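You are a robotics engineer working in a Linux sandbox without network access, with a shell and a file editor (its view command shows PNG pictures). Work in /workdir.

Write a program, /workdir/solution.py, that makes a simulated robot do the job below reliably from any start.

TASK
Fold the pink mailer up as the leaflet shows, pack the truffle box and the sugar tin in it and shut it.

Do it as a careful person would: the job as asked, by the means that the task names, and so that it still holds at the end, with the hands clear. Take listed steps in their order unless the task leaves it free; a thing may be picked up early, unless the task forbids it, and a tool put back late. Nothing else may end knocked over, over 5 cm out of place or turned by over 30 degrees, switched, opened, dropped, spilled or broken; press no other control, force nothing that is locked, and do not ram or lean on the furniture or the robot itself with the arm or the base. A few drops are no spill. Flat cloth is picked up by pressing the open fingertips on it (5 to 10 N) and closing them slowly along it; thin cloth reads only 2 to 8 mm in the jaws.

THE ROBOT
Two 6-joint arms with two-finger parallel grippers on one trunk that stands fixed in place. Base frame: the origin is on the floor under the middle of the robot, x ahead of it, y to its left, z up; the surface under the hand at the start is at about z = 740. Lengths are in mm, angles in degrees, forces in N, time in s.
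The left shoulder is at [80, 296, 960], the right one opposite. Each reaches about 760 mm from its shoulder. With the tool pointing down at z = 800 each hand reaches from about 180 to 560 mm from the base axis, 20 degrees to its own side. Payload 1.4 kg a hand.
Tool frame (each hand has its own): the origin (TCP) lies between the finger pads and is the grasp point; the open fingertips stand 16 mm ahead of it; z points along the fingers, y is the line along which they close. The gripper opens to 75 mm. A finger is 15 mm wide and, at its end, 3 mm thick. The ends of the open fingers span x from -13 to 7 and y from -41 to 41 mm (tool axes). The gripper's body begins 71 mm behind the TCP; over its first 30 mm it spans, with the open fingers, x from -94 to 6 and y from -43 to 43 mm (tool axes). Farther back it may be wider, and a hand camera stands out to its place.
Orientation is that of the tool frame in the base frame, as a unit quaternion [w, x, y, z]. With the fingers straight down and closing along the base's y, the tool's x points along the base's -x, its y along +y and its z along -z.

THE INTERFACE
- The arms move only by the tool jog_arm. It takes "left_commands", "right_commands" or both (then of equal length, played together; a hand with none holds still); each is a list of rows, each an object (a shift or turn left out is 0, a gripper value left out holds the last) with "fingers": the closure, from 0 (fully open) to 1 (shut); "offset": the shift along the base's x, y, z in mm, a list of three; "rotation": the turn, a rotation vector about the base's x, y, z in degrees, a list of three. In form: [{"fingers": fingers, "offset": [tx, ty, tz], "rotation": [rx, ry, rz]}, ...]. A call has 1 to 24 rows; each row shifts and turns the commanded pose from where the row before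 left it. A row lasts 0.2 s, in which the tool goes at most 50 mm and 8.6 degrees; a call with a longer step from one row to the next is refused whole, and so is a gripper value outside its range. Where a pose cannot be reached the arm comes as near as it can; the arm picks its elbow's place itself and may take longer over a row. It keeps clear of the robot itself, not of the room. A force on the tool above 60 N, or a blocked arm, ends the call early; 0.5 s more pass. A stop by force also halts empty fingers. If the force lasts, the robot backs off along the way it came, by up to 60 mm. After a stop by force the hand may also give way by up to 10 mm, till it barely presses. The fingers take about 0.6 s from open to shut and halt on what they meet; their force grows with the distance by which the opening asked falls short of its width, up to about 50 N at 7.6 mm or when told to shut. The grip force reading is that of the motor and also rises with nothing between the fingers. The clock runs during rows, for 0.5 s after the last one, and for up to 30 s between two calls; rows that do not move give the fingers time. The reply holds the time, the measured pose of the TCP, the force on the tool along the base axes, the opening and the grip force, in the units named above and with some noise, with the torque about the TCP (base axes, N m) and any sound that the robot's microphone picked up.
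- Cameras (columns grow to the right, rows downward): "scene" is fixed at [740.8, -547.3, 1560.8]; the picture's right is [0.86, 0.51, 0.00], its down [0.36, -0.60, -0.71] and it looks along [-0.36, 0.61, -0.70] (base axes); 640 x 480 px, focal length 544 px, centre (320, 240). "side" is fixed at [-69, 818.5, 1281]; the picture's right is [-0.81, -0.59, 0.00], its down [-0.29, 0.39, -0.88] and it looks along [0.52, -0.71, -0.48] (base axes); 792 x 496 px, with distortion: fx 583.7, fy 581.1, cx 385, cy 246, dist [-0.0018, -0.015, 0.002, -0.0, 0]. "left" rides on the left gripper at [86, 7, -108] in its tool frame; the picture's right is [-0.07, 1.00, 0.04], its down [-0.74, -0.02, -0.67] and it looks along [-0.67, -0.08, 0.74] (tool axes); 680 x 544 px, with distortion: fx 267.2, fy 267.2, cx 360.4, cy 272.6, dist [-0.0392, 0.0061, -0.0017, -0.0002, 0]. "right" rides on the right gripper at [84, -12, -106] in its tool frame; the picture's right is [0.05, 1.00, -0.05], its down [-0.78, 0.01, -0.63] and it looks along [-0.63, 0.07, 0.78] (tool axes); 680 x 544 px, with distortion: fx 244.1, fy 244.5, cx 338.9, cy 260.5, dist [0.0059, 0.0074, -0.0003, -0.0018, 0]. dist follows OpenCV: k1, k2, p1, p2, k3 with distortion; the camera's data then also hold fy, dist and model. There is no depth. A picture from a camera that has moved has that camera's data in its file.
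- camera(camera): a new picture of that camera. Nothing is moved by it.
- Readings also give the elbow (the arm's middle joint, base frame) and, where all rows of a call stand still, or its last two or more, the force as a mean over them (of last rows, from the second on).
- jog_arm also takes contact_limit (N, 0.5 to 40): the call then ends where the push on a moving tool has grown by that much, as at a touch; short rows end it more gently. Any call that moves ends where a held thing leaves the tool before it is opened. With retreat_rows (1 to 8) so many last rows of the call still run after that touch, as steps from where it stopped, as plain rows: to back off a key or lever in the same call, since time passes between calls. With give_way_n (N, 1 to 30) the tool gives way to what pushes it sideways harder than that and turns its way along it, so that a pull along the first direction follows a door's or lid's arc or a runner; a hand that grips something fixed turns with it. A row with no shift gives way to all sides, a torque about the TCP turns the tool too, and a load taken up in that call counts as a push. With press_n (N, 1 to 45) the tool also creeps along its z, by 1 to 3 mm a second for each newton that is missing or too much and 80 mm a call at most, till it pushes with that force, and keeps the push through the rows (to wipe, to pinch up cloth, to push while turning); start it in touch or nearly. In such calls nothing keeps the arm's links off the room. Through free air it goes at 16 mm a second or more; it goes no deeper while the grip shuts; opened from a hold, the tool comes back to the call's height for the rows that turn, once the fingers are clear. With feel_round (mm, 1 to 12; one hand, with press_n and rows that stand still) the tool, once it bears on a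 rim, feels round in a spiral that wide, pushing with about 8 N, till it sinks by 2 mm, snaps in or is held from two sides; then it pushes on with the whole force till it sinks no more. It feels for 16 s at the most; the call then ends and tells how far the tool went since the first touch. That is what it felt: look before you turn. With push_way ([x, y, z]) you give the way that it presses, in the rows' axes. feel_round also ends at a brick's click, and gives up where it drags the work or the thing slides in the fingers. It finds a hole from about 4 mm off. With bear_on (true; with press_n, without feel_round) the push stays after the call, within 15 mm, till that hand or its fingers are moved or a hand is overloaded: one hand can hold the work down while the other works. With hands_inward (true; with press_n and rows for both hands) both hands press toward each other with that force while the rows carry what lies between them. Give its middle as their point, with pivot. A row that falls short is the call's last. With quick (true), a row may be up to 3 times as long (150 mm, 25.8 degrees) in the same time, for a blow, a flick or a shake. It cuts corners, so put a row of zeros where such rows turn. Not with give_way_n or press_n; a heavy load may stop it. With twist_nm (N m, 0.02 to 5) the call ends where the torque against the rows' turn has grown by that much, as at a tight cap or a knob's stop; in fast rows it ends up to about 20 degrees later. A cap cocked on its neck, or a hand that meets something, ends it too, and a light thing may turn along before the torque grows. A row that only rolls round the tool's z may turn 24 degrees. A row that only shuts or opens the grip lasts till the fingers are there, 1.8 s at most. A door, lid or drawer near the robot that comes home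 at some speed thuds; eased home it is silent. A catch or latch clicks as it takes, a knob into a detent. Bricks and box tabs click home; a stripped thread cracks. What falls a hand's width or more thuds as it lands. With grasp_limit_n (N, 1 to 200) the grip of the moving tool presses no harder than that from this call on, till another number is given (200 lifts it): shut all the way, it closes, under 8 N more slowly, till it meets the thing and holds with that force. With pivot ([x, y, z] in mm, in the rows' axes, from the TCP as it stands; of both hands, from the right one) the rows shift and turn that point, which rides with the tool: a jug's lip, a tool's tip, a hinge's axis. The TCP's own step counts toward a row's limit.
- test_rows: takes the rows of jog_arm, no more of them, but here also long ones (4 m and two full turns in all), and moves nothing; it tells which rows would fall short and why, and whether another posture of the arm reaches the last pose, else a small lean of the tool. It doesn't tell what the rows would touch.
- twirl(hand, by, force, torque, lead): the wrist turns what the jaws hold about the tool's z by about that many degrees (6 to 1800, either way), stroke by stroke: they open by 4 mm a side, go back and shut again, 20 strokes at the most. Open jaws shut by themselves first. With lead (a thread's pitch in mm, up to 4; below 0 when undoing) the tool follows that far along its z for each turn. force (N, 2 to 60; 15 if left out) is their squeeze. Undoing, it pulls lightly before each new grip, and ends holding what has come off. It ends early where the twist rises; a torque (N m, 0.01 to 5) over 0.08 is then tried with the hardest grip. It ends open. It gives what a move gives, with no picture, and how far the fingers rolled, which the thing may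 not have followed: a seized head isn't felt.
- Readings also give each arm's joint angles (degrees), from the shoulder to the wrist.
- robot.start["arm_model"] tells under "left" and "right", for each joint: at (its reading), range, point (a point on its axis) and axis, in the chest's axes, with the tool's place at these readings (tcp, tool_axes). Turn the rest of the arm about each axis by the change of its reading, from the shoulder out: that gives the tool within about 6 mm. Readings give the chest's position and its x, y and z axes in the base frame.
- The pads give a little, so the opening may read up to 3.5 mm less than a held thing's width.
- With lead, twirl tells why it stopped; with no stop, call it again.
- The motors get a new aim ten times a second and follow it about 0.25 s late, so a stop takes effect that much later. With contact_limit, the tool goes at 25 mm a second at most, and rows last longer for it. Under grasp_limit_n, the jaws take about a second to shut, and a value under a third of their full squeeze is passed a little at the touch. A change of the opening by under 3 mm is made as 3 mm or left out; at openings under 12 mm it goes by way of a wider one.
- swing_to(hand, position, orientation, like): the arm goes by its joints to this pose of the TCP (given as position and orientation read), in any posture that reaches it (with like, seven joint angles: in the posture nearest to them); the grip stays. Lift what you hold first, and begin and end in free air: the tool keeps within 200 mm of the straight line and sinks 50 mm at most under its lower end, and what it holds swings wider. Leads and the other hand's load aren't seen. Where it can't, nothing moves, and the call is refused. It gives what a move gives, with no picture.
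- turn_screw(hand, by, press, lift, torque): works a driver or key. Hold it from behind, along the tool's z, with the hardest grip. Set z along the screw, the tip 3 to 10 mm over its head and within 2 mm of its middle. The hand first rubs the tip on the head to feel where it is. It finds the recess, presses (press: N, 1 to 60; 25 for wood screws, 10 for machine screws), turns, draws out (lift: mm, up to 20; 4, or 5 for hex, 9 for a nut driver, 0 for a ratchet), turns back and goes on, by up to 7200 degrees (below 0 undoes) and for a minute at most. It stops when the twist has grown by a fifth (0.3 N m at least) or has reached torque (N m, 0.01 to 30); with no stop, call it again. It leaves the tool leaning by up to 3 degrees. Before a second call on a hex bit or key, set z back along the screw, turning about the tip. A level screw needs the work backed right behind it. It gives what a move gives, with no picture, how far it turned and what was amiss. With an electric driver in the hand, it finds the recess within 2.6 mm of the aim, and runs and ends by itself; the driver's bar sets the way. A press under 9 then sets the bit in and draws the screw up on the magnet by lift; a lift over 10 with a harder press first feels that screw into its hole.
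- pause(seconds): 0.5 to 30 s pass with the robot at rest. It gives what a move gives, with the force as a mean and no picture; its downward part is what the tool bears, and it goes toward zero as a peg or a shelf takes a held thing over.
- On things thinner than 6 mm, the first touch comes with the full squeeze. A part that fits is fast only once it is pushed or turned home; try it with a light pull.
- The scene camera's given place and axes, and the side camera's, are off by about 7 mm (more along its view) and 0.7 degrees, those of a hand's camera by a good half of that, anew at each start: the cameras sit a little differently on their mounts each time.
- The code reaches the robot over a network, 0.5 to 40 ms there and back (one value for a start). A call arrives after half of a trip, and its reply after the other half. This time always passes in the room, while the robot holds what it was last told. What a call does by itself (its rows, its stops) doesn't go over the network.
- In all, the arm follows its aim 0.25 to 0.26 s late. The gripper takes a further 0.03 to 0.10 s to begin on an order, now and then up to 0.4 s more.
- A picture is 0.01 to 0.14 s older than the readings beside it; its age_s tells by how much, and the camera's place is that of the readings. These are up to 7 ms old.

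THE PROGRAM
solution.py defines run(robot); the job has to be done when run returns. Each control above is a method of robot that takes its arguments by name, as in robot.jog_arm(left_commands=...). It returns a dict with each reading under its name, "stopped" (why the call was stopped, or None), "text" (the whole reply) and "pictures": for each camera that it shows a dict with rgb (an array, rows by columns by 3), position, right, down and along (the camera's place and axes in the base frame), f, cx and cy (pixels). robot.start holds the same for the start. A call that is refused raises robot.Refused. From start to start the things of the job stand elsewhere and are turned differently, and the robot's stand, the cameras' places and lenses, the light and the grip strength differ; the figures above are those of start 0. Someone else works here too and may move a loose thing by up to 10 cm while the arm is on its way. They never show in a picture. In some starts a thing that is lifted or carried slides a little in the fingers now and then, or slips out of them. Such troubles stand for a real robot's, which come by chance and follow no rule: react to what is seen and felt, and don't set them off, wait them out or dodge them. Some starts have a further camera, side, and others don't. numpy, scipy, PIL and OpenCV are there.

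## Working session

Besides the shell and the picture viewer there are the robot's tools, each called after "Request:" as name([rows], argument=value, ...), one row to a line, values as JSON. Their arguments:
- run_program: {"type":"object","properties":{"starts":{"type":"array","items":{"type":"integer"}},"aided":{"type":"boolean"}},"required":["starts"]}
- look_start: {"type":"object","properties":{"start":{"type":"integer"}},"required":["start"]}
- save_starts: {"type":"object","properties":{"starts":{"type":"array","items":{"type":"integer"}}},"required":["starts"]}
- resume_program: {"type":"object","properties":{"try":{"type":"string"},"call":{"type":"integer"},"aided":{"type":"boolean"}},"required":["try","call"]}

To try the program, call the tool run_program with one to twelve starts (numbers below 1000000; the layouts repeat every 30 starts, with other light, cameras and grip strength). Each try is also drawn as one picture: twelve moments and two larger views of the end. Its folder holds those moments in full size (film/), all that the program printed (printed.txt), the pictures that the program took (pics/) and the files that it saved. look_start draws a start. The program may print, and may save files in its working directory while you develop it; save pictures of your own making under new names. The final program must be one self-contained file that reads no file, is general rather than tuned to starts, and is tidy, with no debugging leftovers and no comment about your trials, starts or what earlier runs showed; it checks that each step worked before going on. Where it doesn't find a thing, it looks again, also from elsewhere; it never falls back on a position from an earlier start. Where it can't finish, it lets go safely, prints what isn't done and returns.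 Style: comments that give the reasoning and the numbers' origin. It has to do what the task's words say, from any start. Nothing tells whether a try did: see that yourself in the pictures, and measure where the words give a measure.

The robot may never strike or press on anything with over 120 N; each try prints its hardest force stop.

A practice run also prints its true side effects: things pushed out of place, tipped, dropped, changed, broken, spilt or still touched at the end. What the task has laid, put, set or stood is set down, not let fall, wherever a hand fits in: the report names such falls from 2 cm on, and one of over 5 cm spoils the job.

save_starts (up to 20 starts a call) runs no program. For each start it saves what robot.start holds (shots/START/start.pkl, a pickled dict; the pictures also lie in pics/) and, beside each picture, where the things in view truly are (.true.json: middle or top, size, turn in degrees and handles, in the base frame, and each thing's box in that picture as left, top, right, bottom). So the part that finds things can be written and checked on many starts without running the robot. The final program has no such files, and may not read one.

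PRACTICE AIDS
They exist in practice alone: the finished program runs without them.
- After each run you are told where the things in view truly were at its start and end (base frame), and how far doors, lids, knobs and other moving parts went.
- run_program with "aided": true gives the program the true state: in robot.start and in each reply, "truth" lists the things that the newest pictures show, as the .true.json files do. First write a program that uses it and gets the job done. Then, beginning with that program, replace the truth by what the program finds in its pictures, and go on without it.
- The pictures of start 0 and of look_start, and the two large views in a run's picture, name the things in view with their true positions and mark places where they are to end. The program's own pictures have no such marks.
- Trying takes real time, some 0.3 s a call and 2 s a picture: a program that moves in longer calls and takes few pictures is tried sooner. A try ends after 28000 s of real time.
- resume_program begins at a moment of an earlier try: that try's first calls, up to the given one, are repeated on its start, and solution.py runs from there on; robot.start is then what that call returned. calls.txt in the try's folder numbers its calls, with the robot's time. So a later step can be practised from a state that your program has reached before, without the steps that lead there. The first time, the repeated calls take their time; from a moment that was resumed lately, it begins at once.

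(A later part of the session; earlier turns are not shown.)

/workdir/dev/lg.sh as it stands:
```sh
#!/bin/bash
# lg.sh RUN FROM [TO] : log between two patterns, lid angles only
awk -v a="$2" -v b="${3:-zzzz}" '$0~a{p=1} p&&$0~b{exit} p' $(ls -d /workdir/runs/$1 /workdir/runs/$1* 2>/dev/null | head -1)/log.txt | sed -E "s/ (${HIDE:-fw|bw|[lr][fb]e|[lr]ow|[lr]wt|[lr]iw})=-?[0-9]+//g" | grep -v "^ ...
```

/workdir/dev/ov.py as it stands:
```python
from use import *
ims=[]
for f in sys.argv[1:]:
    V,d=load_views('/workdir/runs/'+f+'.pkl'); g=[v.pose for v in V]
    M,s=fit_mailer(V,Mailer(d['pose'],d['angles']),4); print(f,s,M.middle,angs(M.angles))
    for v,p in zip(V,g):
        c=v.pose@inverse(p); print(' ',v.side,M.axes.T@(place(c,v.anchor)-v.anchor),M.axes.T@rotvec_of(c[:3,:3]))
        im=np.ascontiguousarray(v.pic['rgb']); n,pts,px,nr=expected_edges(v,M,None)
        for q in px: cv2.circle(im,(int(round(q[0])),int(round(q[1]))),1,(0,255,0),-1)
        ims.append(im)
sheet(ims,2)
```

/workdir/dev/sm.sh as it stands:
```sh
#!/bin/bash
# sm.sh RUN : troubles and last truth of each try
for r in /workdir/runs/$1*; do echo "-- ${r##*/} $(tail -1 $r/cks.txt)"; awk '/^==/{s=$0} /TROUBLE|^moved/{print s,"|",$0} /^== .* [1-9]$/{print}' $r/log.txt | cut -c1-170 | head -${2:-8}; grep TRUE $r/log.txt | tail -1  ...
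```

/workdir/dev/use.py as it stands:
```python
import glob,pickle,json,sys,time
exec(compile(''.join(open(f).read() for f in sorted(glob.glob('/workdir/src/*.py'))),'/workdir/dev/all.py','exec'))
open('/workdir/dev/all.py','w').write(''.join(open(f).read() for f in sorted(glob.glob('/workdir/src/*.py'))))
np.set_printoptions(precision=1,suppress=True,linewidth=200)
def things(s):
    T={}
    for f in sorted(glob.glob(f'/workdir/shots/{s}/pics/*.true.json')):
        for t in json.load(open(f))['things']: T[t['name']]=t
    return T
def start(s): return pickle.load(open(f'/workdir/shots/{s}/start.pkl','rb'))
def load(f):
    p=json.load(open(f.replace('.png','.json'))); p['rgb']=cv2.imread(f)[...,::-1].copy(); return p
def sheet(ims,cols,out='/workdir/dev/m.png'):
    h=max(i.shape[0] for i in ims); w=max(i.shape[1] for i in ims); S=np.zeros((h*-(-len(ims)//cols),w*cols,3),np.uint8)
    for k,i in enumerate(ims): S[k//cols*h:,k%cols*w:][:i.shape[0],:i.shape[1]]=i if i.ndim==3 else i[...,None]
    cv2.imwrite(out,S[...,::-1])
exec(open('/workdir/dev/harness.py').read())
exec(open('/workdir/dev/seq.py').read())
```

Request:
run_program(starts=[17,18,20,23,24,25], aided=true)

```text
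start 17: the program ran to its end; ended at 1269 s after 590 calls; force stops 0; side effects: none; picture: runs/117_start17/film.png
truly, at the start (base frame, mm): pink mailer middle [425.0, -119.0, 748.0], turned -86.0 degrees; truffle box middle [401.0, 232.0, 758.0], turned 136.0 degrees; pink mailer inside top [429.0, -119.0, 750.0], turned -86.0 degrees; sugar tin middle [613.0, -315.0, 757.0], turned -106.0 degrees; pink mailer left front ear middle [326.0, -10.0, 748.0], turned to -0.0 degrees (shut 90.0, open 0.0); pink mailer left wall top middle [413.0, 44.0, 748.0], turned to -0.0 degrees (shut 90.0, open 0.0); pink mailer left inner wall middle [410.0, 80.0, 748.0], turned to -0.0 degrees (shut 90.0, open 0.0); pink mailer left outer wall middle [416.0, 7.0, 748.0], turned to -0.0 degrees (shut 90.0, open 0.0); pink mailer front wall middle [333.0, -126.0, 748.0], turned to 0.0 degrees (shut 90.0, open 0.0); battery middle [345.0, -652.0, 762.0], turned -106.0 degrees; pink mailer left back ear middle [507.0, 3.0, 748.0], turned to 0.0 degrees (shut 90.0, open 0.0); battery rest middle [364.0, -658.0, 755.0], turned -106.0 degrees; battery middle [384.0, -664.0, 762.0], turned -106.0 degrees; copper post middle [375.0, 338.0, 778.0], turned -56.0 degrees; pink mailer back wall middle [517.0, -113.0, 748.0], turned to -0.0 degrees (shut 90.0, open 0.0); pink mailer right front ear middle [343.0, -242.0, 748.0], turned to -0.0 degrees (shut 90.0, open 0.0)
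truly, at the end (base frame, mm): pink mailer middle [431.0, -11.0, 748.0], turned -93.0 degrees; truffle box middle [464.0, 5.0, 761.0], turned 87.0 degrees; sugar tin middle [411.0, -26.0, 760.0], turned -107.0 degrees; copper post middle [375.0, 338.0, 778.0], turned -56.0 degrees; copper post middle [344.0, 439.0, 778.0], turned 16.0 degrees; copper post middle [337.0, 502.0, 778.0], turned -30.0 degrees; pink mailer right wall top middle [426.0, -101.0, 815.0], turned to 90.8 degrees (shut 90.0, open 0.0); copper post middle [416.0, 551.0, 778.0], turned -34.0 degrees; pink mailer right outer wall middle [425.0, -104.0, 782.0], turned to 89.6 degrees (shut 90.0, open 0.0); pink mailer left wall top middle [436.0, 79.0, 815.0], turned to 92.5 degrees (shut 90.0, open 0.0); pink mailer right inner wall middle [426.0, -97.0, 782.0], turned to 88.5 degrees (shut 90.0, open 0.0); pink mailer right lid wing middle [427.0, -90.0, 788.0], turned to 96.6 degrees (shut 90.0, open 0.0); pink mailer left front ear middle [403.0, 81.0, 781.0], turned to 89.5 degrees (shut 90.0, open 0.0); pink mailer left outer wall middle [436.0, 82.0, 782.0], turned to 89.6 degrees (shut 90.0, open 0.0); pink mailer left inner wall middle [436.0, 75.0, 782.0], turned to 86.9 degrees (shut 90.0, open 0.0); pink mailer left lid wing middle [435.0, 53.0, 795.0], turned to 134.9 degrees (shut 90.0, open 0.0)
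truly, parts that move: pink mailer left front ear turns from 90 (shut) to 0 (open) degrees: -0 at the start, -76.7 to 149.4 on the way, 89.5 at the end; pink mailer left wall top turns from 90 (shut) to 0 (open) degrees: -0 at the start, -0 to 94.9 on the way, 92.5 at the end; pink mailer left inner wall turns from 90 (shut) to 0 (open) degrees: -0 at the start, -0 to 127.1 on the way, 86.9 at the end; pink mailer left outer wall turns from 90 (shut) to 0 (open) degrees: -0 at the start, -1.5 to 90.5 on the way, 89.6 at the end; pink mailer front wall turns from 90 (shut) to 0 (open) degrees: 0 at the start, 0 to 160.7 on the way, 89.3 at the end; pink mailer left back ear turns from 90 (shut) to 0 (open) degrees: 0 at the start, 0 to 154.9 on the way, 89.5 at the end; pink mailer back wall turns from 90 (shut) to 0 (open) degrees: -0 at the start, -0.2 to 91.2 on the way, 91 at the end; pink mailer right front ear turns from 90 (shut) to 0 (open) degrees: -0 at the start, -76.7 to 149.6 on the way, 89.5 at the end
Could not pack the sugar tin: the left hand has slipped off.
The mailer is folded, packed and shut.

start 18: the program ran to its end; ended at 1009 s after 557 calls; force stops 0; side effects: none; picture: runs/117_start18/film.png
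truly, at the start (base frame, mm): pink mailer middle [423.0, 153.0, 734.0], turned -113.0 degrees; truffle box middle [445.0, 438.0, 744.0], turned -24.0 degrees; pink mailer inside top [427.0, 151.0, 735.0], turned -113.0 degrees; sugar tin middle [534.0, -250.0, 742.0], turned -46.0 degrees; battery middle [346.0, -421.0, 747.0], turned -102.0 degrees; battery middle [385.0, -430.0, 747.0], turned -102.0 degrees; battery rest middle [365.0, -426.0, 740.0], turned -102.0 degrees; copper post middle [230.0, 535.0, 763.0], turned 36.0 degrees; copper post middle [257.0, 469.0, 763.0], turned 24.0 degrees; white globe middle [465.0, -387.0, 757.0], turned 47.0 degrees; copper post middle [205.0, 622.0, 763.0], turned -13.0 degrees; white globe middle [507.0, -427.0, 757.0], turned 47.0 degrees; white globe middle [505.0, -345.0, 757.0], turned 47.0 degrees; globe holder middle [506.0, -386.0, 738.0], turned -43.0 degrees; copper post middle [282.0, 674.0, 763.0], turned 12.0 degrees; white globe middle [547.0, -385.0, 757.0], turned 47.0 degrees
truly, at the end (base frame, mm): pink mailer middle [427.0, -15.0, 734.0], turned -95.0 degrees; truffle box middle [460.0, -14.0, 747.0], turned -95.0 degrees; pink mailer inside top [431.0, -16.0, 735.0], turned -95.0 degrees; sugar tin middle [409.0, -28.0, 745.0], turned -58.0 degrees; battery middle [346.0, -421.0, 747.0], turned -102.0 degrees; battery middle [385.0, -430.0, 747.0], turned -102.0 degrees; battery rest middle [365.0, -426.0, 740.0], turned -102.0 degrees; white globe middle [465.0, -387.0, 757.0], turned 47.0 degrees; copper post middle [257.0, 469.0, 763.0], turned 24.0 degrees; white globe middle [505.0, -345.0, 757.0], turned 47.0 degrees; white globe middle [507.0, -427.0, 757.0], turned 47.0 degrees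; globe holder middle [506.0, -386.0, 738.0], turned -43.0 degrees; white globe middle [547.0, -385.0, 757.0], turned 47.0 degrees; pink mailer right wall top middle [419.0, -105.0, 801.0], turned to 91.0 degrees (shut 90.0, open 0.0); copper post middle [230.0, 535.0, 763.0], turned 36.0 degrees; pink mailer left wall top middle [435.0, 74.0, 801.0], turned to 93.8 degrees (shut 90.0, open 0.0)
truly, parts that move: pink mailer left front ear turns from 90 (shut) to 0 (open) degrees: -0 at the start, -77.2 to 150.2 on the way, 89.5 at the end; pink mailer front wall turns from 90 (shut) to 0 (open) degrees: 0 at the start, 0 to 160.9 on the way, 89.4 at the end; pink mailer left outer wall turns from 90 (shut) to 0 (open) degrees: -0 at the start, -0 to 90.5 on the way, 89.6 at the end; pink mailer left wall top turns from 90 (shut) to 0 (open) degrees: -0 at the start, -0.1 to 94.9 on the way, 93.8 at the end; pink mailer left inner wall turns from 90 (shut) to 0 (open) degrees: -0 at the start, -0.1 to 123.3 on the way, 85.6 at the end; pink mailer back wall turns from 90 (shut) to 0 (open) degrees: -0 at the start, -1 to 91.1 on the way, 90.8 at the end; pink mailer right outer wall turns from 90 (shut) to 0 (open) degrees: -0 at the start, -0 to 90.5 on the way, 89.6 at the end; pink mailer right front ear turns from 90 (shut) to 0 (open) degrees: -0 at the start, -77.2 to 149.2 on the way, 89.5 at the end
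The mailer is folded, packed and shut.

start 20: the program ran to its end; ended at 1037 s after 569 calls; force stops 0; side effects: none; picture: runs/117_start20/film.png
truly, at the start (base frame, mm): pink mailer middle [398.0, -65.0, 740.0], turned -124.0 degrees; truffle box middle [340.0, 366.0, 749.0], turned 65.0 degrees; pink mailer inside top [401.0, -67.0, 741.0], turned -124.0 degrees; sugar tin middle [387.0, -306.0, 748.0], turned 56.0 degrees; battery middle [351.0, -544.0, 753.0], turned -83.0 degrees; battery middle [391.0, -539.0, 753.0], turned -83.0 degrees; battery rest middle [371.0, -541.0, 746.0], turned -83.0 degrees; pink mailer left front ear middle [387.0, 83.0, 740.0], turned to -0.0 degrees (shut 90.0, open 0.0); pink mailer front wall middle [321.0, -13.0, 740.0], turned to 0.0 degrees (shut 90.0, open 0.0); pink mailer left outer wall middle [469.0, 41.0, 740.0], turned to -0.0 degrees (shut 90.0, open 0.0); white globe middle [510.0, -516.0, 763.0], turned 35.0 degrees; pink mailer left wall top middle [489.0, 71.0, 740.0], turned to -0.0 degrees (shut 90.0, open 0.0); pink mailer left inner wall middle [510.0, 102.0, 740.0], turned to -0.0 degrees (shut 90.0, open 0.0); white globe middle [544.0, -564.0, 763.0], turned 35.0 degrees; marquee heart middle [420.0, -730.0, 751.0], turned -92.0 degrees; pink mailer right front ear middle [257.0, -110.0, 740.0], turned to -0.0 degrees (shut 90.0, open 0.0)
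truly, at the end (base frame, mm): pink mailer middle [420.0, -6.0, 740.0], turned -92.0 degrees; truffle box middle [454.0, -3.0, 752.0], turned -92.0 degrees; sugar tin middle [402.0, -21.0, 751.0], turned 59.0 degrees; copper post middle [284.0, 413.0, 769.0], turned 1.0 degrees; copper post middle [270.0, 513.0, 769.0], turned 33.0 degrees; battery middle [351.0, -544.0, 753.0], turned -83.0 degrees; battery middle [391.0, -539.0, 753.0], turned -83.0 degrees; battery rest middle [371.0, -541.0, 746.0], turned -83.0 degrees; pink mailer right wall top middle [417.0, -96.0, 807.0], turned to 92.3 degrees (shut 90.0, open 0.0); copper post middle [275.0, 569.0, 769.0], turned 35.0 degrees; pink mailer left wall top middle [423.0, 84.0, 807.0], turned to 93.6 degrees (shut 90.0, open 0.0); pink mailer right front ear middle [384.0, -95.0, 772.0], turned to 89.5 degrees (shut 90.0, open 0.0); pink mailer right outer wall middle [417.0, -99.0, 774.0], turned to 89.6 degrees (shut 90.0, open 0.0); pink mailer left front ear middle [390.0, 85.0, 772.0], turned to 89.5 degrees (shut 90.0, open 0.0); white globe middle [510.0, -516.0, 763.0], turned 35.0 degrees; pink mailer left outer wall middle [423.0, 88.0, 774.0], turned to 89.6 degrees (shut 90.0, open 0.0)
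truly, parts that move: pink mailer left front ear turns from 90 (shut) to 0 (open) degrees: -0 at the start, -77.3 to 149.7 on the way, 89.5 at the end; pink mailer front wall turns from 90 (shut) to 0 (open) degrees: 0 at the start, 0 to 160.9 on the way, 89.4 at the end; pink mailer left outer wall turns from 90 (shut) to 0 (open) degrees: -0 at the start, -0.1 to 90.5 on the way, 89.6 at the end; pink mailer left wall top turns from 90 (shut) to 0 (open) degrees: -0 at the start, -0 to 94.9 on the way, 93.6 at the end; pink mailer left inner wall turns from 90 (shut) to 0 (open) degrees: -0 at the start, -0 to 122.9 on the way, 85.7 at the end; pink mailer right front ear turns from 90 (shut) to 0 (open) degrees: -0 at the start, -77.3 to 150.2 on the way, 89.5 at the end; pink mailer right inner wall turns from 90 (shut) to 0 (open) degrees: 0 at the start, 0 to 124.2 on the way, 87.1 at the end; pink mailer right wall top turns from 90 (shut) to 0 (open) degrees: 0 at the start, 0 to 94.7 on the way, 92.3 at the end
The mailer is folded, packed and shut.

start 23: the program ran to its end; ended at 1044 s after 568 calls; force stops 0; side effects: none; picture: runs/117_start23/film.png
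truly, at the start (base frame, mm): pink mailer middle [366.0, 98.0, 741.0], turned -75.0 degrees; truffle box middle [449.0, 401.0, 750.0], turned -12.0 degrees; pink mailer inside top [370.0, 99.0, 743.0], turned -75.0 degrees; sugar tin middle [456.0, -296.0, 750.0], turned -23.0 degrees; pink mailer right front ear middle [309.0, -39.0, 741.0], turned to -0.0 degrees (shut 90.0, open 0.0); pink mailer right wall top middle [410.0, -60.0, 741.0], turned to 0.0 degrees (shut 90.0, open 0.0); pink mailer right outer wall middle [400.0, -25.0, 741.0], turned to -0.0 degrees (shut 90.0, open 0.0); pink mailer right inner wall middle [419.0, -95.0, 741.0], turned to 0.0 degrees (shut 90.0, open 0.0); pink mailer front wall middle [277.0, 73.0, 741.0], turned to 0.0 degrees (shut 90.0, open 0.0); pink mailer left wall top middle [323.0, 256.0, 741.0], turned to -0.0 degrees (shut 90.0, open 0.0); pink mailer left outer wall middle [332.0, 220.0, 741.0], turned to -0.0 degrees (shut 90.0, open 0.0); pink mailer left inner wall middle [313.0, 291.0, 741.0], turned to -0.0 degrees (shut 90.0, open 0.0); pink mailer right back ear middle [485.0, 10.0, 741.0], turned to -0.0 degrees (shut 90.0, open 0.0); pink mailer left front ear middle [247.0, 186.0, 741.0], turned to -0.0 degrees (shut 90.0, open 0.0); pink mailer left back ear middle [423.0, 234.0, 741.0], turned to 0.0 degrees (shut 90.0, open 0.0); pink mailer back wall middle [455.0, 122.0, 741.0], turned to -0.0 degrees (shut 90.0, open 0.0)
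truly, at the end (base frame, mm): pink mailer middle [412.0, -20.0, 741.0], turned -95.0 degrees; truffle box middle [447.0, -21.0, 753.0], turned -95.0 degrees; pink mailer inside top [416.0, -21.0, 743.0], turned -95.0 degrees; sugar tin middle [395.0, -34.0, 753.0], turned 20.0 degrees; white globe middle [444.0, -381.0, 764.0], turned -3.0 degrees; battery middle [281.0, -466.0, 754.0], turned -102.0 degrees; battery middle [319.0, -474.0, 754.0], turned -102.0 degrees; white globe middle [441.0, -438.0, 764.0], turned -3.0 degrees; battery rest middle [300.0, -470.0, 747.0], turned -102.0 degrees; white globe middle [502.0, -384.0, 764.0], turned -3.0 degrees; globe holder middle [472.0, -411.0, 745.0], turned -93.0 degrees; white globe middle [499.0, -442.0, 764.0], turned -3.0 degrees; copper post middle [271.0, 538.0, 771.0], turned 42.0 degrees; pink mailer right wall top middle [404.0, -110.0, 808.0], turned to 92.2 degrees (shut 90.0, open 0.0); pink mailer right front ear middle [372.0, -107.0, 774.0], turned to 89.5 degrees (shut 90.0, open 0.0); pink mailer right outer wall middle [404.0, -114.0, 775.0], turned to 89.6 degrees (shut 90.0, open 0.0)
truly, parts that move: pink mailer right front ear turns from 90 (shut) to 0 (open) degrees: -0 at the start, -73.7 to 150.1 on the way, 89.5 at the end; pink mailer right wall top turns from 90 (shut) to 0 (open) degrees: 0 at the start, 0 to 94.8 on the way, 92.2 at the end; pink mailer right outer wall turns from 90 (shut) to 0 (open) degrees: -0 at the start, -0.4 to 90.5 on the way, 89.6 at the end; pink mailer right inner wall turns from 90 (shut) to 0 (open) degrees: 0 at the start, 0 to 126 on the way, 87.2 at the end; pink mailer front wall turns from 90 (shut) to 0 (open) degrees: 0 at the start, 0 to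 159.8 on the way, 89.4 at the end; pink mailer left wall top turns from 90 (shut) to 0 (open) degrees: -0 at the start, -0.1 to 94.9 on the way, 93.7 at the end; pink mailer left outer wall turns from 90 (shut) to 0 (open) degrees: -0 at the start, -2 to 90.5 on the way, 89.6 at the end; pink mailer left inner wall turns from 90 (shut) to 0 (open) degrees: -0 at the start, -0.1 to 126.8 on the way, 85.7 at the end
The mailer is folded, packed and shut.

start 24: the program ran to its end; ended at 1026 s after 551 calls; force stops 0; side effects: none; picture: runs/117_start24/film.png
truly, at the start (base frame, mm): pink mailer middle [446.0, 158.0, 749.0], turned -55.0 degrees; truffle box middle [333.0, 479.0, 759.0], turned 171.0 degrees; pink mailer inside top [449.0, 160.0, 751.0], turned -55.0 degrees; sugar tin middle [567.0, -209.0, 758.0], turned -154.0 degrees; pink mailer left front ear middle [304.0, 200.0, 749.0], turned to -0.0 degrees (shut 90.0, open 0.0); pink mailer left wall top middle [351.0, 292.0, 749.0], turned to -0.0 degrees (shut 90.0, open 0.0); pink mailer left outer wall middle [372.0, 261.0, 749.0], turned to -0.0 degrees (shut 90.0, open 0.0); battery middle [460.0, -374.0, 763.0], turned -119.0 degrees; pink mailer left inner wall middle [330.0, 321.0, 749.0], turned to -0.0 degrees (shut 90.0, open 0.0); battery rest middle [477.0, -384.0, 756.0], turned -119.0 degrees; battery middle [496.0, -394.0, 763.0], turned -119.0 degrees; pink mailer left back ear middle [453.0, 306.0, 749.0], turned to 0.0 degrees (shut 90.0, open 0.0); pink mailer front wall middle [371.0, 105.0, 749.0], turned to 0.0 degrees (shut 90.0, open 0.0); pink mailer back wall middle [522.0, 212.0, 749.0], turned to -0.0 degrees (shut 90.0, open 0.0); white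 globe middle [574.0, -293.0, 773.0], turned 16.0 degrees; white globe middle [591.0, -351.0, 773.0], turned 16.0 degrees
truly, at the end (base frame, mm): pink mailer middle [437.0, -12.0, 749.0], turned -93.0 degrees; truffle box middle [472.0, -11.0, 762.0], turned 87.0 degrees; pink mailer inside top [441.0, -12.0, 751.0], turned -93.0 degrees; sugar tin middle [417.0, -27.0, 761.0], turned 113.0 degrees; battery middle [460.0, -374.0, 763.0], turned -119.0 degrees; battery rest middle [477.0, -384.0, 756.0], turned -119.0 degrees; battery middle [496.0, -394.0, 763.0], turned -119.0 degrees; pink mailer right wall top middle [432.0, -102.0, 816.0], turned to 90.7 degrees (shut 90.0, open 0.0); pink mailer left wall top middle [442.0, 78.0, 816.0], turned to 93.7 degrees (shut 90.0, open 0.0); pink mailer right front ear middle [400.0, -100.0, 782.0], turned to 89.5 degrees (shut 90.0, open 0.0); white globe middle [574.0, -293.0, 773.0], turned 16.0 degrees; pink mailer right outer wall middle [432.0, -106.0, 783.0], turned to 89.6 degrees (shut 90.0, open 0.0); pink mailer left front ear middle [409.0, 80.0, 782.0], turned to 89.5 degrees (shut 90.0, open 0.0); pink mailer right inner wall middle [433.0, -98.0, 783.0], turned to 88.7 degrees (shut 90.0, open 0.0); pink mailer left outer wall middle [442.0, 81.0, 783.0], turned to 89.6 degrees (shut 90.0, open 0.0); pink mailer right lid wing middle [434.0, -92.0, 789.0], turned to 95.1 degrees (shut 90.0, open 0.0)
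truly, parts that move: pink mailer left front ear turns from 90 (shut) to 0 (open) degrees: -0 at the start, -78.9 to 149.5 on the way, 89.5 at the end; pink mailer left wall top turns from 90 (shut) to 0 (open) degrees: -0 at the start, -0.1 to 94.9 on the way, 93.7 at the end; pink mailer left outer wall turns from 90 (shut) to 0 (open) degrees: -0 at the start, -0.3 to 90.5 on the way, 89.6 at the end; pink mailer left inner wall turns from 90 (shut) to 0 (open) degrees: -0 at the start, -0 to 126.5 on the way, 85.7 at the end; pink mailer left back ear turns from 90 (shut) to 0 (open) degrees: 0 at the start, 0 to 148.4 on the way, 89.5 at the end; pink mailer front wall turns from 90 (shut) to 0 (open) degrees: 0 at the start, 0 to 161.5 on the way, 89.4 at the end; pink mailer back wall turns from 90 (shut) to 0 (open) degrees: -0 at the start, -1.2 to 91.1 on the way, 90.8 at the end; pink mailer left lid wing turns from 90 (shut) to 0 (open) degrees: 0 at the start, 0 to 163.9 on the way, 96.8 at the end
not done: fold the front wall fw=82 lfe=-1 rfe=-1
The mailer is folded, packed and shut.

start 25: the program ran to its end; ended at 1265 s after 643 calls; force stops 0; side effects: none; picture: runs/117_start25/film.png
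truly, at the start (base frame, mm): pink mailer middle [451.0, -92.0, 747.0], turned -39.0 degrees; truffle box middle [552.0, 294.0, 757.0], turned -79.0 degrees; pink mailer inside top [454.0, -89.0, 749.0], turned -39.0 degrees; sugar tin middle [380.0, -268.0, 755.0], turned -132.0 degrees; pink mailer left inner wall middle [296.0, 35.0, 747.0], turned to 0.0 degrees (shut 90.0, open 0.0); pink mailer left wall top middle [324.0, 12.0, 747.0], turned to 0.0 degrees (shut 90.0, open 0.0); pink mailer left back ear middle [419.0, 53.0, 747.0], turned to 0.0 degrees (shut 90.0, open 0.0); pink mailer left outer wall middle [353.0, -11.0, 747.0], turned to -0.0 degrees (shut 90.0, open 0.0); pink mailer front wall middle [393.0, -163.0, 747.0], turned to 0.0 degrees (shut 90.0, open 0.0); pink mailer left front ear middle [303.0, -89.0, 747.0], turned to -0.0 degrees (shut 90.0, open 0.0); pink mailer left lid wing middle [485.0, 118.0, 747.0], turned to 0.0 degrees (shut 90.0, open 0.0); pink mailer right front ear middle [483.0, -236.0, 747.0], turned to -0.0 degrees (shut 90.0, open 0.0); white globe middle [389.0, -389.0, 771.0], turned -52.0 degrees; pink mailer back wall middle [510.0, -20.0, 747.0], turned to -0.0 degrees (shut 90.0, open 0.0); white globe middle [342.0, -427.0, 771.0], turned -52.0 degrees; pink mailer right outer wall middle [549.0, -172.0, 747.0], turned to -0.0 degrees (shut 90.0, open 0.0)
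truly, at the end (base frame, mm): pink mailer middle [435.0, 7.0, 747.0], turned -83.0 degrees; truffle box middle [466.0, 10.0, 760.0], turned -84.0 degrees; pink mailer inside top [438.0, 8.0, 749.0], turned -83.0 degrees; sugar tin middle [409.0, -21.0, 758.0], turned -146.0 degrees; white globe middle [342.0, -427.0, 771.0], turned -52.0 degrees; white globe middle [389.0, -389.0, 771.0], turned -52.0 degrees; battery middle [247.0, -420.0, 761.0], turned -62.0 degrees; white globe middle [379.0, -474.0, 771.0], turned -52.0 degrees; battery rest middle [229.0, -430.0, 754.0], turned -62.0 degrees; battery middle [211.0, -439.0, 761.0], turned -62.0 degrees; globe holder middle [384.0, -432.0, 752.0], turned -142.0 degrees; white globe middle [427.0, -437.0, 771.0], turned -52.0 degrees; copper post middle [356.0, 503.0, 777.0], turned -55.0 degrees; pink mailer left wall top middle [423.0, 97.0, 814.0], turned to 93.9 degrees (shut 90.0, open 0.0); pink mailer left front ear middle [391.0, 93.0, 780.0], turned to 89.5 degrees (shut 90.0, open 0.0); pink mailer left outer wall middle [423.0, 100.0, 781.0], turned to 89.6 degrees (shut 90.0, open 0.0)
truly, parts that move: pink mailer left inner wall turns from 90 (shut) to 0 (open) degrees: 0 at the start, 0 to 125.3 on the way, 85.4 at the end; pink mailer left wall top turns from 90 (shut) to 0 (open) degrees: 0 at the start, 0 to 94.9 on the way, 93.9 at the end; pink mailer left back ear turns from 90 (shut) to 0 (open) degrees: 0 at the start, 0 to 153.9 on the way, 89.5 at the end; pink mailer left outer wall turns from 90 (shut) to 0 (open) degrees: -0 at the start, -1 to 90.5 on the way, 89.6 at the end; pink mailer front wall turns from 90 (shut) to 0 (open) degrees: 0 at the start, 0 to 160.6 on the way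, 89.5 at the end; pink mailer left front ear turns from 90 (shut) to 0 (open) degrees: -0 at the start, -76.4 to 149.6 on the way, 89.5 at the end; pink mailer left lid wing turns from 90 (shut) to 0 (open) degrees: 0 at the start, 0 to 160.5 on the way, 94.7 at the end; pink mailer right front ear turns from 90 (shut) to 0 (open) degrees: -0 at the start, -76.4 to 149.3 on the way, 89.5 at the end
not done: tuck in the lid l=58 tf=47
not done: tuck in the lid l=57 tf=50
The mailer is folded, packed and shut.
```

```bash
cd /workdir; dev/sm.sh 117; cat > dev/tk.sh <<'E'
#!/bin/bash
for d in /workdir/runs/$1*; do f=$d/log.txt; [ -f $f ] && { echo -n "-- ${d##*/} "; sed -n '/== tuck in/,$p' $f | grep -E "TRUE|felt|==|TROUBLE" | sed -E 's/== (tuck in|press home) the lid/\n  \1/; s/.*TRUE \[([0-9]+), (-?[0-9]+).*\] -?[0-9]+ /\1:/; s/ (fw|bw|lfe|lbe|low|lwt|liw|rfe|rbe|row|rwt|riw)=[-0-9]+//g; s/(fw|bw)=[-0-9]+ ?//; s/ [lr]lw=9[0-9]//g; s/l=//; s/ tf=/\//' | tr '\n' ' ' | cut -c1-1200; echo; }; done
E
chmod +x dev/tk.sh; dev/tk.sh 117
```

```text
-- 117_start17 phl 586 1257
== pack the sugar tin 0 | TROUBLE the left hand has slipped off run do_job act pack set_up take_hold
== pack the sugar tin 1
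 #586 TRUE [431, -11, 748] -93 fw=89 bw=91 l=91 tf=88 lfe=90 low=90 lwt=92 liw=87 llw=135 rfe=90 row=90 rwt=91 riw=88 rlw=97
-- 117_start18 til 553 996
 #553 TRUE [427, -15, 734] -95 fw=89 l=92 tf=88 lfe=90 low=90 lwt=94 liw=86 llw=94 rfe=90 rwt=91 riw=88 rlw=94
-- 117_start20 til 565 1024
 #565 TRUE [420, -6, 740] -92 fw=89 l=92 tf=88 lfe=90 low=90 lwt=94 liw=86 llw=96 rfe=90 row=90 rwt=92 riw=87 rlw=96
-- 117_start23 til 564 1030
 #564 TRUE [412, -20, 741] -95 fw=89 l=92 tf=88 lfe=90 low=90 lwt=94 liw=86 llw=100 rfe=90 rwt=92 riw=87 rlw=96
-- 117_start24 til 547 1013
== fold the front wall 1
 #547 TRUE [437, -12, 749] -93 fw=89 l=92 tf=88 lfe=90 low=90 lwt=94 liw=86 llw=97 rfe=90 rwt=91 riw=89 rlw=95
-- 117_start25 til2 639 1251
== tuck in the lid 1
== tuck in the lid 2
 #639 TRUE [435, 7, 747] -83 fw=90 l=92 tf=88 lfe=90 lbe=90 low=90 lwt=94 liw=85 llw=95 rfe=90 rwt=90 rlw=96
-- 117_start17    tuck in 0 436:-7/65 436:-7/92 436:-8/113 436:-8/114 436:1/114 436:13/110 436:16/114 436:18/115 435:32/114 436:43/115 436:52/115 439:63/115 439:68/115 431:80/98 431:87/92 llw=127 felt 0.90 89.0 431:88/92 llw=128    press home 0 431:88/92 llw=128 431:91/88 llw=135 felt 0.90 92.5 431:91/88 llw=135 

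-- 117_start18    tuck in 0 429:-7/69 429:-6/94 429:-6/116 429:-6/116 429:4/116 429:12/109 429:15/114 429:18/122 429:24/122 429:52/108 429:62/108 433:68/105 440:68/105 426:92/88 426:92/88 felt 0.88 92.5 427:92/88 

-- 117_start20    tuck in 0 419:-8/69 419:-7/88 419:-8/115 419:-8/115 419:3/115 419:12/112 419:15/115 419:20/115 419:33/115 419:45/115 419:54/115 419:62/115 420:67/115 420:92/88 420:92/88 felt 0.88 92.5 420:92/88 

-- 117_start23    tuck in 0 415:-8/68 llw=100 415:-6/91 llw=100 415:-8/111 llw=100 415:-8/111 llw=100 415:1/113 llw=100 415:13/107 llw=100 415:16/110 llw=100 415:24/115 llw=100 415:30/115 llw=100 415:49/107 llw=100 415:57/106 llw=100 418:62/106 llw=100 419:67/106 llw=100 412:91/88 llw=100 412:92/88 llw=100 felt 0.91 92.5 412:92/88 llw=100 

-- 117_start24    tuck in 0 434:-4/64 434:-2/88 434:-3/111 434:-3/113 434:6/113 434:12/111 434:16/114 434:24/115 434:30/115 434:50/109 434:61/108 437:66/105 442:67/105 437:92/88 437:92/88 felt 0.91 92.5 437:92/88 

-- 117_start25    tuck in 0 409:-8/66 409:-6/84 409:-6/110 409:-6/110 409:7/106 409:15/100 409:17/101 409:31/104 408:38/103 411:51/98 411:60/98 412:67/94 418:70/90 411:86/54 412:87/40 felt 0.07 70.5 410:55/52    tuck in 1 410:55/54 410:55/70 411:60/104 411:60/104 427:63/97 llw=101 427:67/92 llw=104 445:72/70 438:86/51 438:87/32 felt 0.06 91.0 429:55/50    tuck in 2 428:54/52 428:55/66 429:57/104 429:57/105 431:65/108 431:70/108 llw=102 447:69/102 434:92/88 434:92/88 felt 0.90 92.5 435:92/88 
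```

```bash
cd /workdir; HIDE='lfe|lbe|low|lwt|liw|rfe|rbe|row|rwt|riw|llw|rlw|fw|bw'; export HIDE; dev/lg.sh 117_start25 "== tuck in the lid 0" "== tuck in the lid 2" | cut -c1-150; dev/lg.sh 117_start17 "== pack the truffle" "== fold the right lid" | cut -c1-170
```

```text
== tuck in the lid 0
#523 look rl [412.9 10.8] -91.1
 #524 near l [-89.6 -37.7 77.4] err [-0.6 0.3 0.2] push [0.5 0.2 -0.3] w 21.8
 #525 hold l [-84.6 -41.5 70.9] err [3.8 -3.2 0.9] push [-1.3 0.4 -17.3] w 21.8
 #526 r [9.5 34.7 205.9] err [-0.5 1.5 -0.3] push [0.3 -0.3 0.3] w 53.1
 #527 TRUE [409, -2, 747] -93 l=-8 tf=66
 #528 r [9.7 26.2 190. ] err [-0.3 0. 1.5] push [-0.5 -0.1 -2.3] w 56.0
 #529 TRUE [409, -2, 747] -93 l=-6 tf=84
 #530 r [10.2 30.4 168.5] err [0.2 3.3 -0.9] push [0. 0.5 -3.2] w 56.0
 #531 TRUE [409, -2, 747] -93 l=-6 tf=110
 #532 r [10. 30.1 168.1] err [-0. 3. -1.2] push [0.3 0. -2.6] w 56.0
 #533 TRUE [409, -2, 747] -93 l=-6 tf=110
 #534 r [9.6 7.5 160.3] err [-0.4 -3.6 -2.5] push [0.6 -0.3 -1.8] w 49.9
 #535 TRUE [409, -2, 747] -93 l=7 tf=106
 #536 r [9.5 -6.9 155.1] err [-0.5 -3.2 1.3] push [0.3 -1. -2.9] w 50.2
 #537 TRUE [409, -2, 747] -93 l=15 tf=100
 #538 r [9.3 -11.9 151.5] err [-0.7 5. 8.9] push [-0.7 -1. -5. ] w 50.2
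 #539 TRUE [409, -2, 747] -93 l=17 tf=101
 #540 r [8.8 -24.4 132.4] err [-1.2 3.6 3.1] push [-0.5 -0.8 -5.1] w 49.9
 #541 TRUE [409, -2, 747] -93 l=31 tf=104
 #542 r [8.8 -31.6 123. ] err [-1.2 1.2 0.9] push [-0. -0.9 -4.3] w 49.6
 #543 TRUE [408, -2, 747] -93 l=38 tf=103
 #547 r [9.9 -40.5 104.4] err [-0.1 -0.3 -3. ] push [0.1 -0.2 -4.5] w 49.6
 #548 TRUE [411, -2, 747] -93 l=51 tf=98
 #549 r [11.9 -46.1 87. ] err [1.9 -0.9 -4.6] push [1. -0.3 -2.1] w 49.6
 #550 TRUE [411, -5, 747] -93 l=60 tf=98
 #551 r [14.8 -49.1 71.7] err [4.8 -1.5 -3.5] push [-0.1 0.8 -2.3] w 49.3
 #552 TRUE [412, -7, 747] -93 l=67 tf=94
 #553 r [13.4 -48.2 64.1] err [3.4 -0.2 -2.9] push [0.3 -0.2 -0.4] w 49.3
 #554 TRUE [418, -6, 747] -93 l=70 tf=90
 #555 r [9.2 -17.2 70. ] err [-0.8 -1.2 2.7] push [-0.4 0.4 -5. ] w 70.1
 #556 TRUE [411, -3, 747] -94 l=86 tf=54
 #559 r [9.3 -13.8 72.9] err [-0.7 2.2 5.5] push [-1. 0.4 -15.9] w 70.1
 #560 TRUE [412, -3, 747] -94 l=87 tf=40
#566 look lr [417.9 12.9] -92.1 l=58(+3) tf=47(-5)
felt 0.07 70.5
 #567 TRUE [410, 0, 747] -94 l=55 tf=52
== tuck in the lid 1
#571 look rl [417.4 14.7] -92.0
 #572 near l [-89.9 -38.4 76.1] err [-0.9 -0.4 -1.1] push [0.2 0.1 0.2] w 21.4
 #573 hold l [-87.6 -41.1 70.9] err [0.5 -3.4 0.9] push [0.6 0.4 -19.2] w 21.4
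 #574 r [9.8 -81.9 118.5] err [-0.2 -0.1 0.7] push [0. -0. -0.1] w 74.9
 #575 TRUE [410, 0, 747] -94 l=55 tf=54
 #576 r [10.2 -59.7 116.8] err [0.2 2.8 -0.4] push [-0.4 0.8 -1.8] w 74.9
 #577 TRUE [410, 0, 747] -94 l=55 tf=70
 #578 r [11.2 -45.6 100.7] err [1.2 -3.4 -1.1] push [-0.3 3.4 -1.6] w 62.4
 #579 TRUE [411, 0, 747] -94 l=60 tf=104
 #580 r [11.2 -45. 100.6] err [1.2 -2.8 -1.3] push [-0.4 3.4 -1.2] w 62.4
 #581 TRUE [411, 1, 747] -94 l=60 tf=104
 #582 r [9.6 -34.2 94.6] err [-0.4 12.3 9.7] push [-1.3 2.6 -2.5] w 49.6
 #583 TRUE [427, 11, 748] -84 l=63 tf=97
 #584 r [9.1 -40.5 84.3] err [-0.9 7.1 8. ] push [-1.6 2.9 -3.8] w 49.6
 #585 TRUE [427, 11, 748] -84 l=67 tf=92
 #589 r [7.2 -42.3 70.7] err [-2.8 5.7 3.7] push [-1.1 1.5 -2.8] w 49.6
 #590 TRUE [445, 10, 747] -86 l=72 tf=70
 #591 r [6.1 -12.5 75.7] err [-3.9 3.5 8.3] push [-1. 1.1 -7.3] w 70.1
 #592 TRUE [438, 11, 747] -88 l=86 tf=51
 #595 r [6.4 -8.1 79.6] err [-3.6 7.9 12.2] push [-1.2 0.6 -20.4] w 70.1
 #596 TRUE [438, 11, 747] -88 l=87 tf=32
#602 look lr [436. 22.9] -86.1 l=57(+2) tf=50(+1)
felt 0.06 91.0
 #603 TRUE [429, 10, 747] -89 l=55 tf=50
== pack the truffle box 0
truffle box [515.8 280.2 756.5] [512.4 284.1 760.8] [105.1 46.1 22. ]
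 #380 l [-295.3 72.6 10.2] err [-1.2 -0.9 -0.8] push [-0.1 -0.3 0.3] w 72.3
width 48.6
#387 look lr [425.2 -7.3] -92.9
 #388 near r [88.9 -21.6 77.3] err [-0.1 0.4 0.1] push [0. -0.1 -0. ] w 43.9
 #389 hold r [88.7 -22.9 71.4] err [-0.4 -0.5 1.4] push [-0.1 -0. -18.6] w 43.9
load [-1.4 1.5 7.3] [-23.3 -1.1 25.1] 0.030536835786603957
 #391 l [-4.9 11.2 13.5] err [-4.9 -6.8 -6.6] push [-0.2 -0.2 -0.1] w 48.6
 #392 TRUE [436, -8, 749] -93
 #394 TRUE [435, -7, 749] -92
 #395 l [0.9 6.7 15. ] err [0.9 2.8 5. ] push [-0.1 1.6 -0.8] w 0.0
#399 look lr [424.8 -6.6] -92.3
 #400 TRUE [436, -7, 748] -93
== pack the sugar tin 0
sugar tin [603. -312.5 759.7] [602.8 -312. 759.7] [54.8 54.8 19.8]
 #404 r [298.8 187.3 9.4] err [0.8 -2.8 -1.6] push [0. -0.4 0.9] w 74.9
width 53.6
#411 look rl [425.2 -4.7] -92.3
 #412 near l [-88.3 -22.5 77.7] err [0.7 -0.5 0.5] push [-0.5 -0.2 0.4] w 43.6
 #413 hold l [-128.4 -68.4 6.9] err [-38.7 -46.9 -63.1] push [-1.9 -0.8 -0. ] w 43.6
TROUBLE the left hand has slipped off run do_job act pack set_up take_hold
 #414 TRUE [436, -7, 748] -93
#431 look lr [423. -7.7] -91.5
== pack the sugar tin 1
sugar tin [600.9 -311.4 759.7] [601.3 -311. 759.8] [55.2 55.2 20. ]
 #434 r [300.2 186.1 11.3] err [1.7 -0.2 0.3] push [-0.2 0.2 -0.3] w 73.5
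width 53.3
#441 look rl [424.8 -7.2] -91.6
 #442 near l [-89.4 -21. 78.4] err [-0.4 1. 1.2] push [0.4 -0. -0.6] w 43.6
 #443 hold l [-88.9 -24.5 68.3] err [-0.3 -1.5 -1.7] push [-0. -0. -18.1] w 43.6
load [0.5 1.1 8.7] [0.5 -0. 8.7] 0.05
 #445 r [17. -28.9 10.5] err [1. 0.4 -0.9] push [-0.3 0.1 -1.6] w 53.3
 #446 TRUE [435, -10, 748] -92
 #448 TRUE [435, -10, 748] -92
 #450 r [15.7 -13.9 12.4] err [-0.3 4.1 1.1] push [-0.3 0.9 -0.5] w 53.3
#454 look rl [424.4 -6.5] -91.5
 #455 TRUE [435, -10, 748] -92
```

```bash
cd /workdir; grep -h "look" runs/117_start25/log.txt | tail -12 | cut -c1-100; grep -h "^load" runs/11[2-7]*/log.txt | cut -c1-60 | paste - - ; cd dev; python ov.py 117_start25/look523
```

```text
#463 look rl [415. 9.] -91.2
#478 look rl [413.9 10. ] -90.7 l=-2(-1) rlw=97(+1)
#484 look lr [414.4 11.4] -90.5
#499 look lr [414.8 9.9] -90.9 l=-2(-1) llw=91(-4)
#504 look rl [414.1 10.7] -90.9
#517 look rl [416.3 10.4] -90.5 l=-6(+2) tf=64(-0)
#523 look rl [412.9 10.8] -91.1
#566 look lr [417.9 12.9] -92.1 l=58(+3) tf=47(-5)
#571 look rl [417.4 14.7] -92.0
#602 look lr [436. 22.9] -86.1 l=57(+2) tf=50(+1)
#607 look rl [435.5 22.9] -85.9
#638 look lr [441.4 20.6] -80.4 l=92(+0) tf=90(+2)
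load [3. -1.8 10.9] [3.7 0.4 11.5] 0.01170432211296801	load [-2.1 0.3 12.3] [-6.2 -0.7 18.4] 0.01615301449506341
load [1.6 4.3 9.5] [1.2 0.9 9.8] 0.032868340546041805	load [-0.5 -0.2 9.5] [-2. 0.3 11.7] 0.014155855261651435
load [2.1 -6.5 4.1] [3.6 -2.1 3.9] 0.026136889491611207	load [-0.2 0.6 9.3] [3.7 -1.2 11.3] 0.043910387168546866
load [1.7 -1.7 8.7] [1.4 -0.2 10.2] 0.014250118146410681	load [-1.4 1.1 7.3] [-1.4 -0. 7.3] 0.05
load [0.5 0.6 9.5] [3.8 0.7 9.4] 0.040035720073072704	load [1.5 -0.8 9.5] [1.2 -0.3 9.7] 0.015113394544795104
load [1. -1.1 8. ] [0.9 -0.5 8.3] 0.014420466699642693	load [0.1 -0. 7.3] [-0.8 -0.2 7.9] 0.014398232124989885
load [1.3 -0.3 10.3] [4.5 0.1 10.3] 0.03855334057209941	load [1.5 -0.2 10.1] [2.2 -0.5 8.6] 0.012580726940929649
load [0.2 0.7 7.8] [0.2 0. 7.8] 0.05	load [0.9 -0.4 10.5] [1.9 0.2 9.5] 0.023930208247996694
load [1. -1.3 11.4] [-0.3 -0.4 11.6] 0.012503711278631433	load [2.3 0.7 7.7] [2.8 0.5 9. ] 0.008415109509577929
load [-0.4 2.1 10.5] [-0.4 0. 10.5] 0.05	load [2.5 3.3 7.2] [4.8 -0.4 9.2] 0.01245050014886324
load [0.7 0.1 8.5] [1.9 0.3 10.3] 0.036331762586695786	load [-0.1 -1.1 8.3] [-0.4 -0.1 9.2] 0.0164787328784074
load [-0.5 0.1 9.9] [-0.3 0.3 9.1] 0.01633275851781895	load [0.3 -1. 8.6] [0.2 -0.4 9.1] 0.015727476618265644
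load [2.4 -0.1 10.6] [2.4 0. 10.6] 0.05	load [-0.7 0.5 9. ] [4.6 -0.5 7.3] 0.045045146971285054
load [0.1 -0.2 10.4] [0.5 0.1 9.3] 0.015126070999347275	load [0.3 1.3 8.1] [0.3 -0. 8.1] 0.05
load [1.1 0.8 9.5] [1.9 0.2 8.5] 0.02408983571489011	load [-0.9 2.1 8.1] [-2.3 -0.4 13.4] 0.00951270093354578
load [-1.4 1.5 7.3] [-23.3 -1.1 25.1] 0.030536835786603957	load [0.5 1.1 8.7] [0.5 -0. 8.7] 0.05
load [-0.6 0.5 9.2] [-1. 1.3 9.3] 0.013053617030426432	load [-0.9 -0.3 10.4] [-0.9 0. 10.4] 0.05
load [0.7 0.5 8.6] [-0. 0.3 9.2] 0.009609457411918912	load [0.2 -0.6 7.9] [-0.8 1.3 7.3] 0.0184954924512409
load [-0.5 0.8 8.8] [-0.5 0. 8.8] 0.05	load [-2.7 0.6 8.5] [-4.4 0.9 9.7] 0.01314933564631305
load [0.3 0.3 8.6] [0.3 -0. 8.6] 0.05	load [-0.3 0.7 7.9] [-1.5 0.3 7.7] 0.020629592305167806
load [1.7 0.3 9.3] [1.7 0. 9.3] 0.05	load [-0. -0.7 9.3] [-0.4 -0.3 10.8] 0.01374785077569069
load [1.7 1.2 8. ] [0.6 -1. 2.2] 0.04533144346965663	load [2.4 -1.1 9.9] [2.4 -0. 9.9] 0.05
117_start25/look523 0.825925925925926 [412.9  10.8 746.5] fw=90 bw=90 l=-6 tf=64 lfe=90 lbe=90 low=90 lwt=90 liw=90 llw=91 rfe=90 rbe=90 row=90 rwt=90 riw=90 rlw=97
  right [-0.5  2.8 -2.3] [ 0.3  0.2 -0.3]
  left [ 0.5 -2.3  0.5] [-0. -0. -0.]
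```

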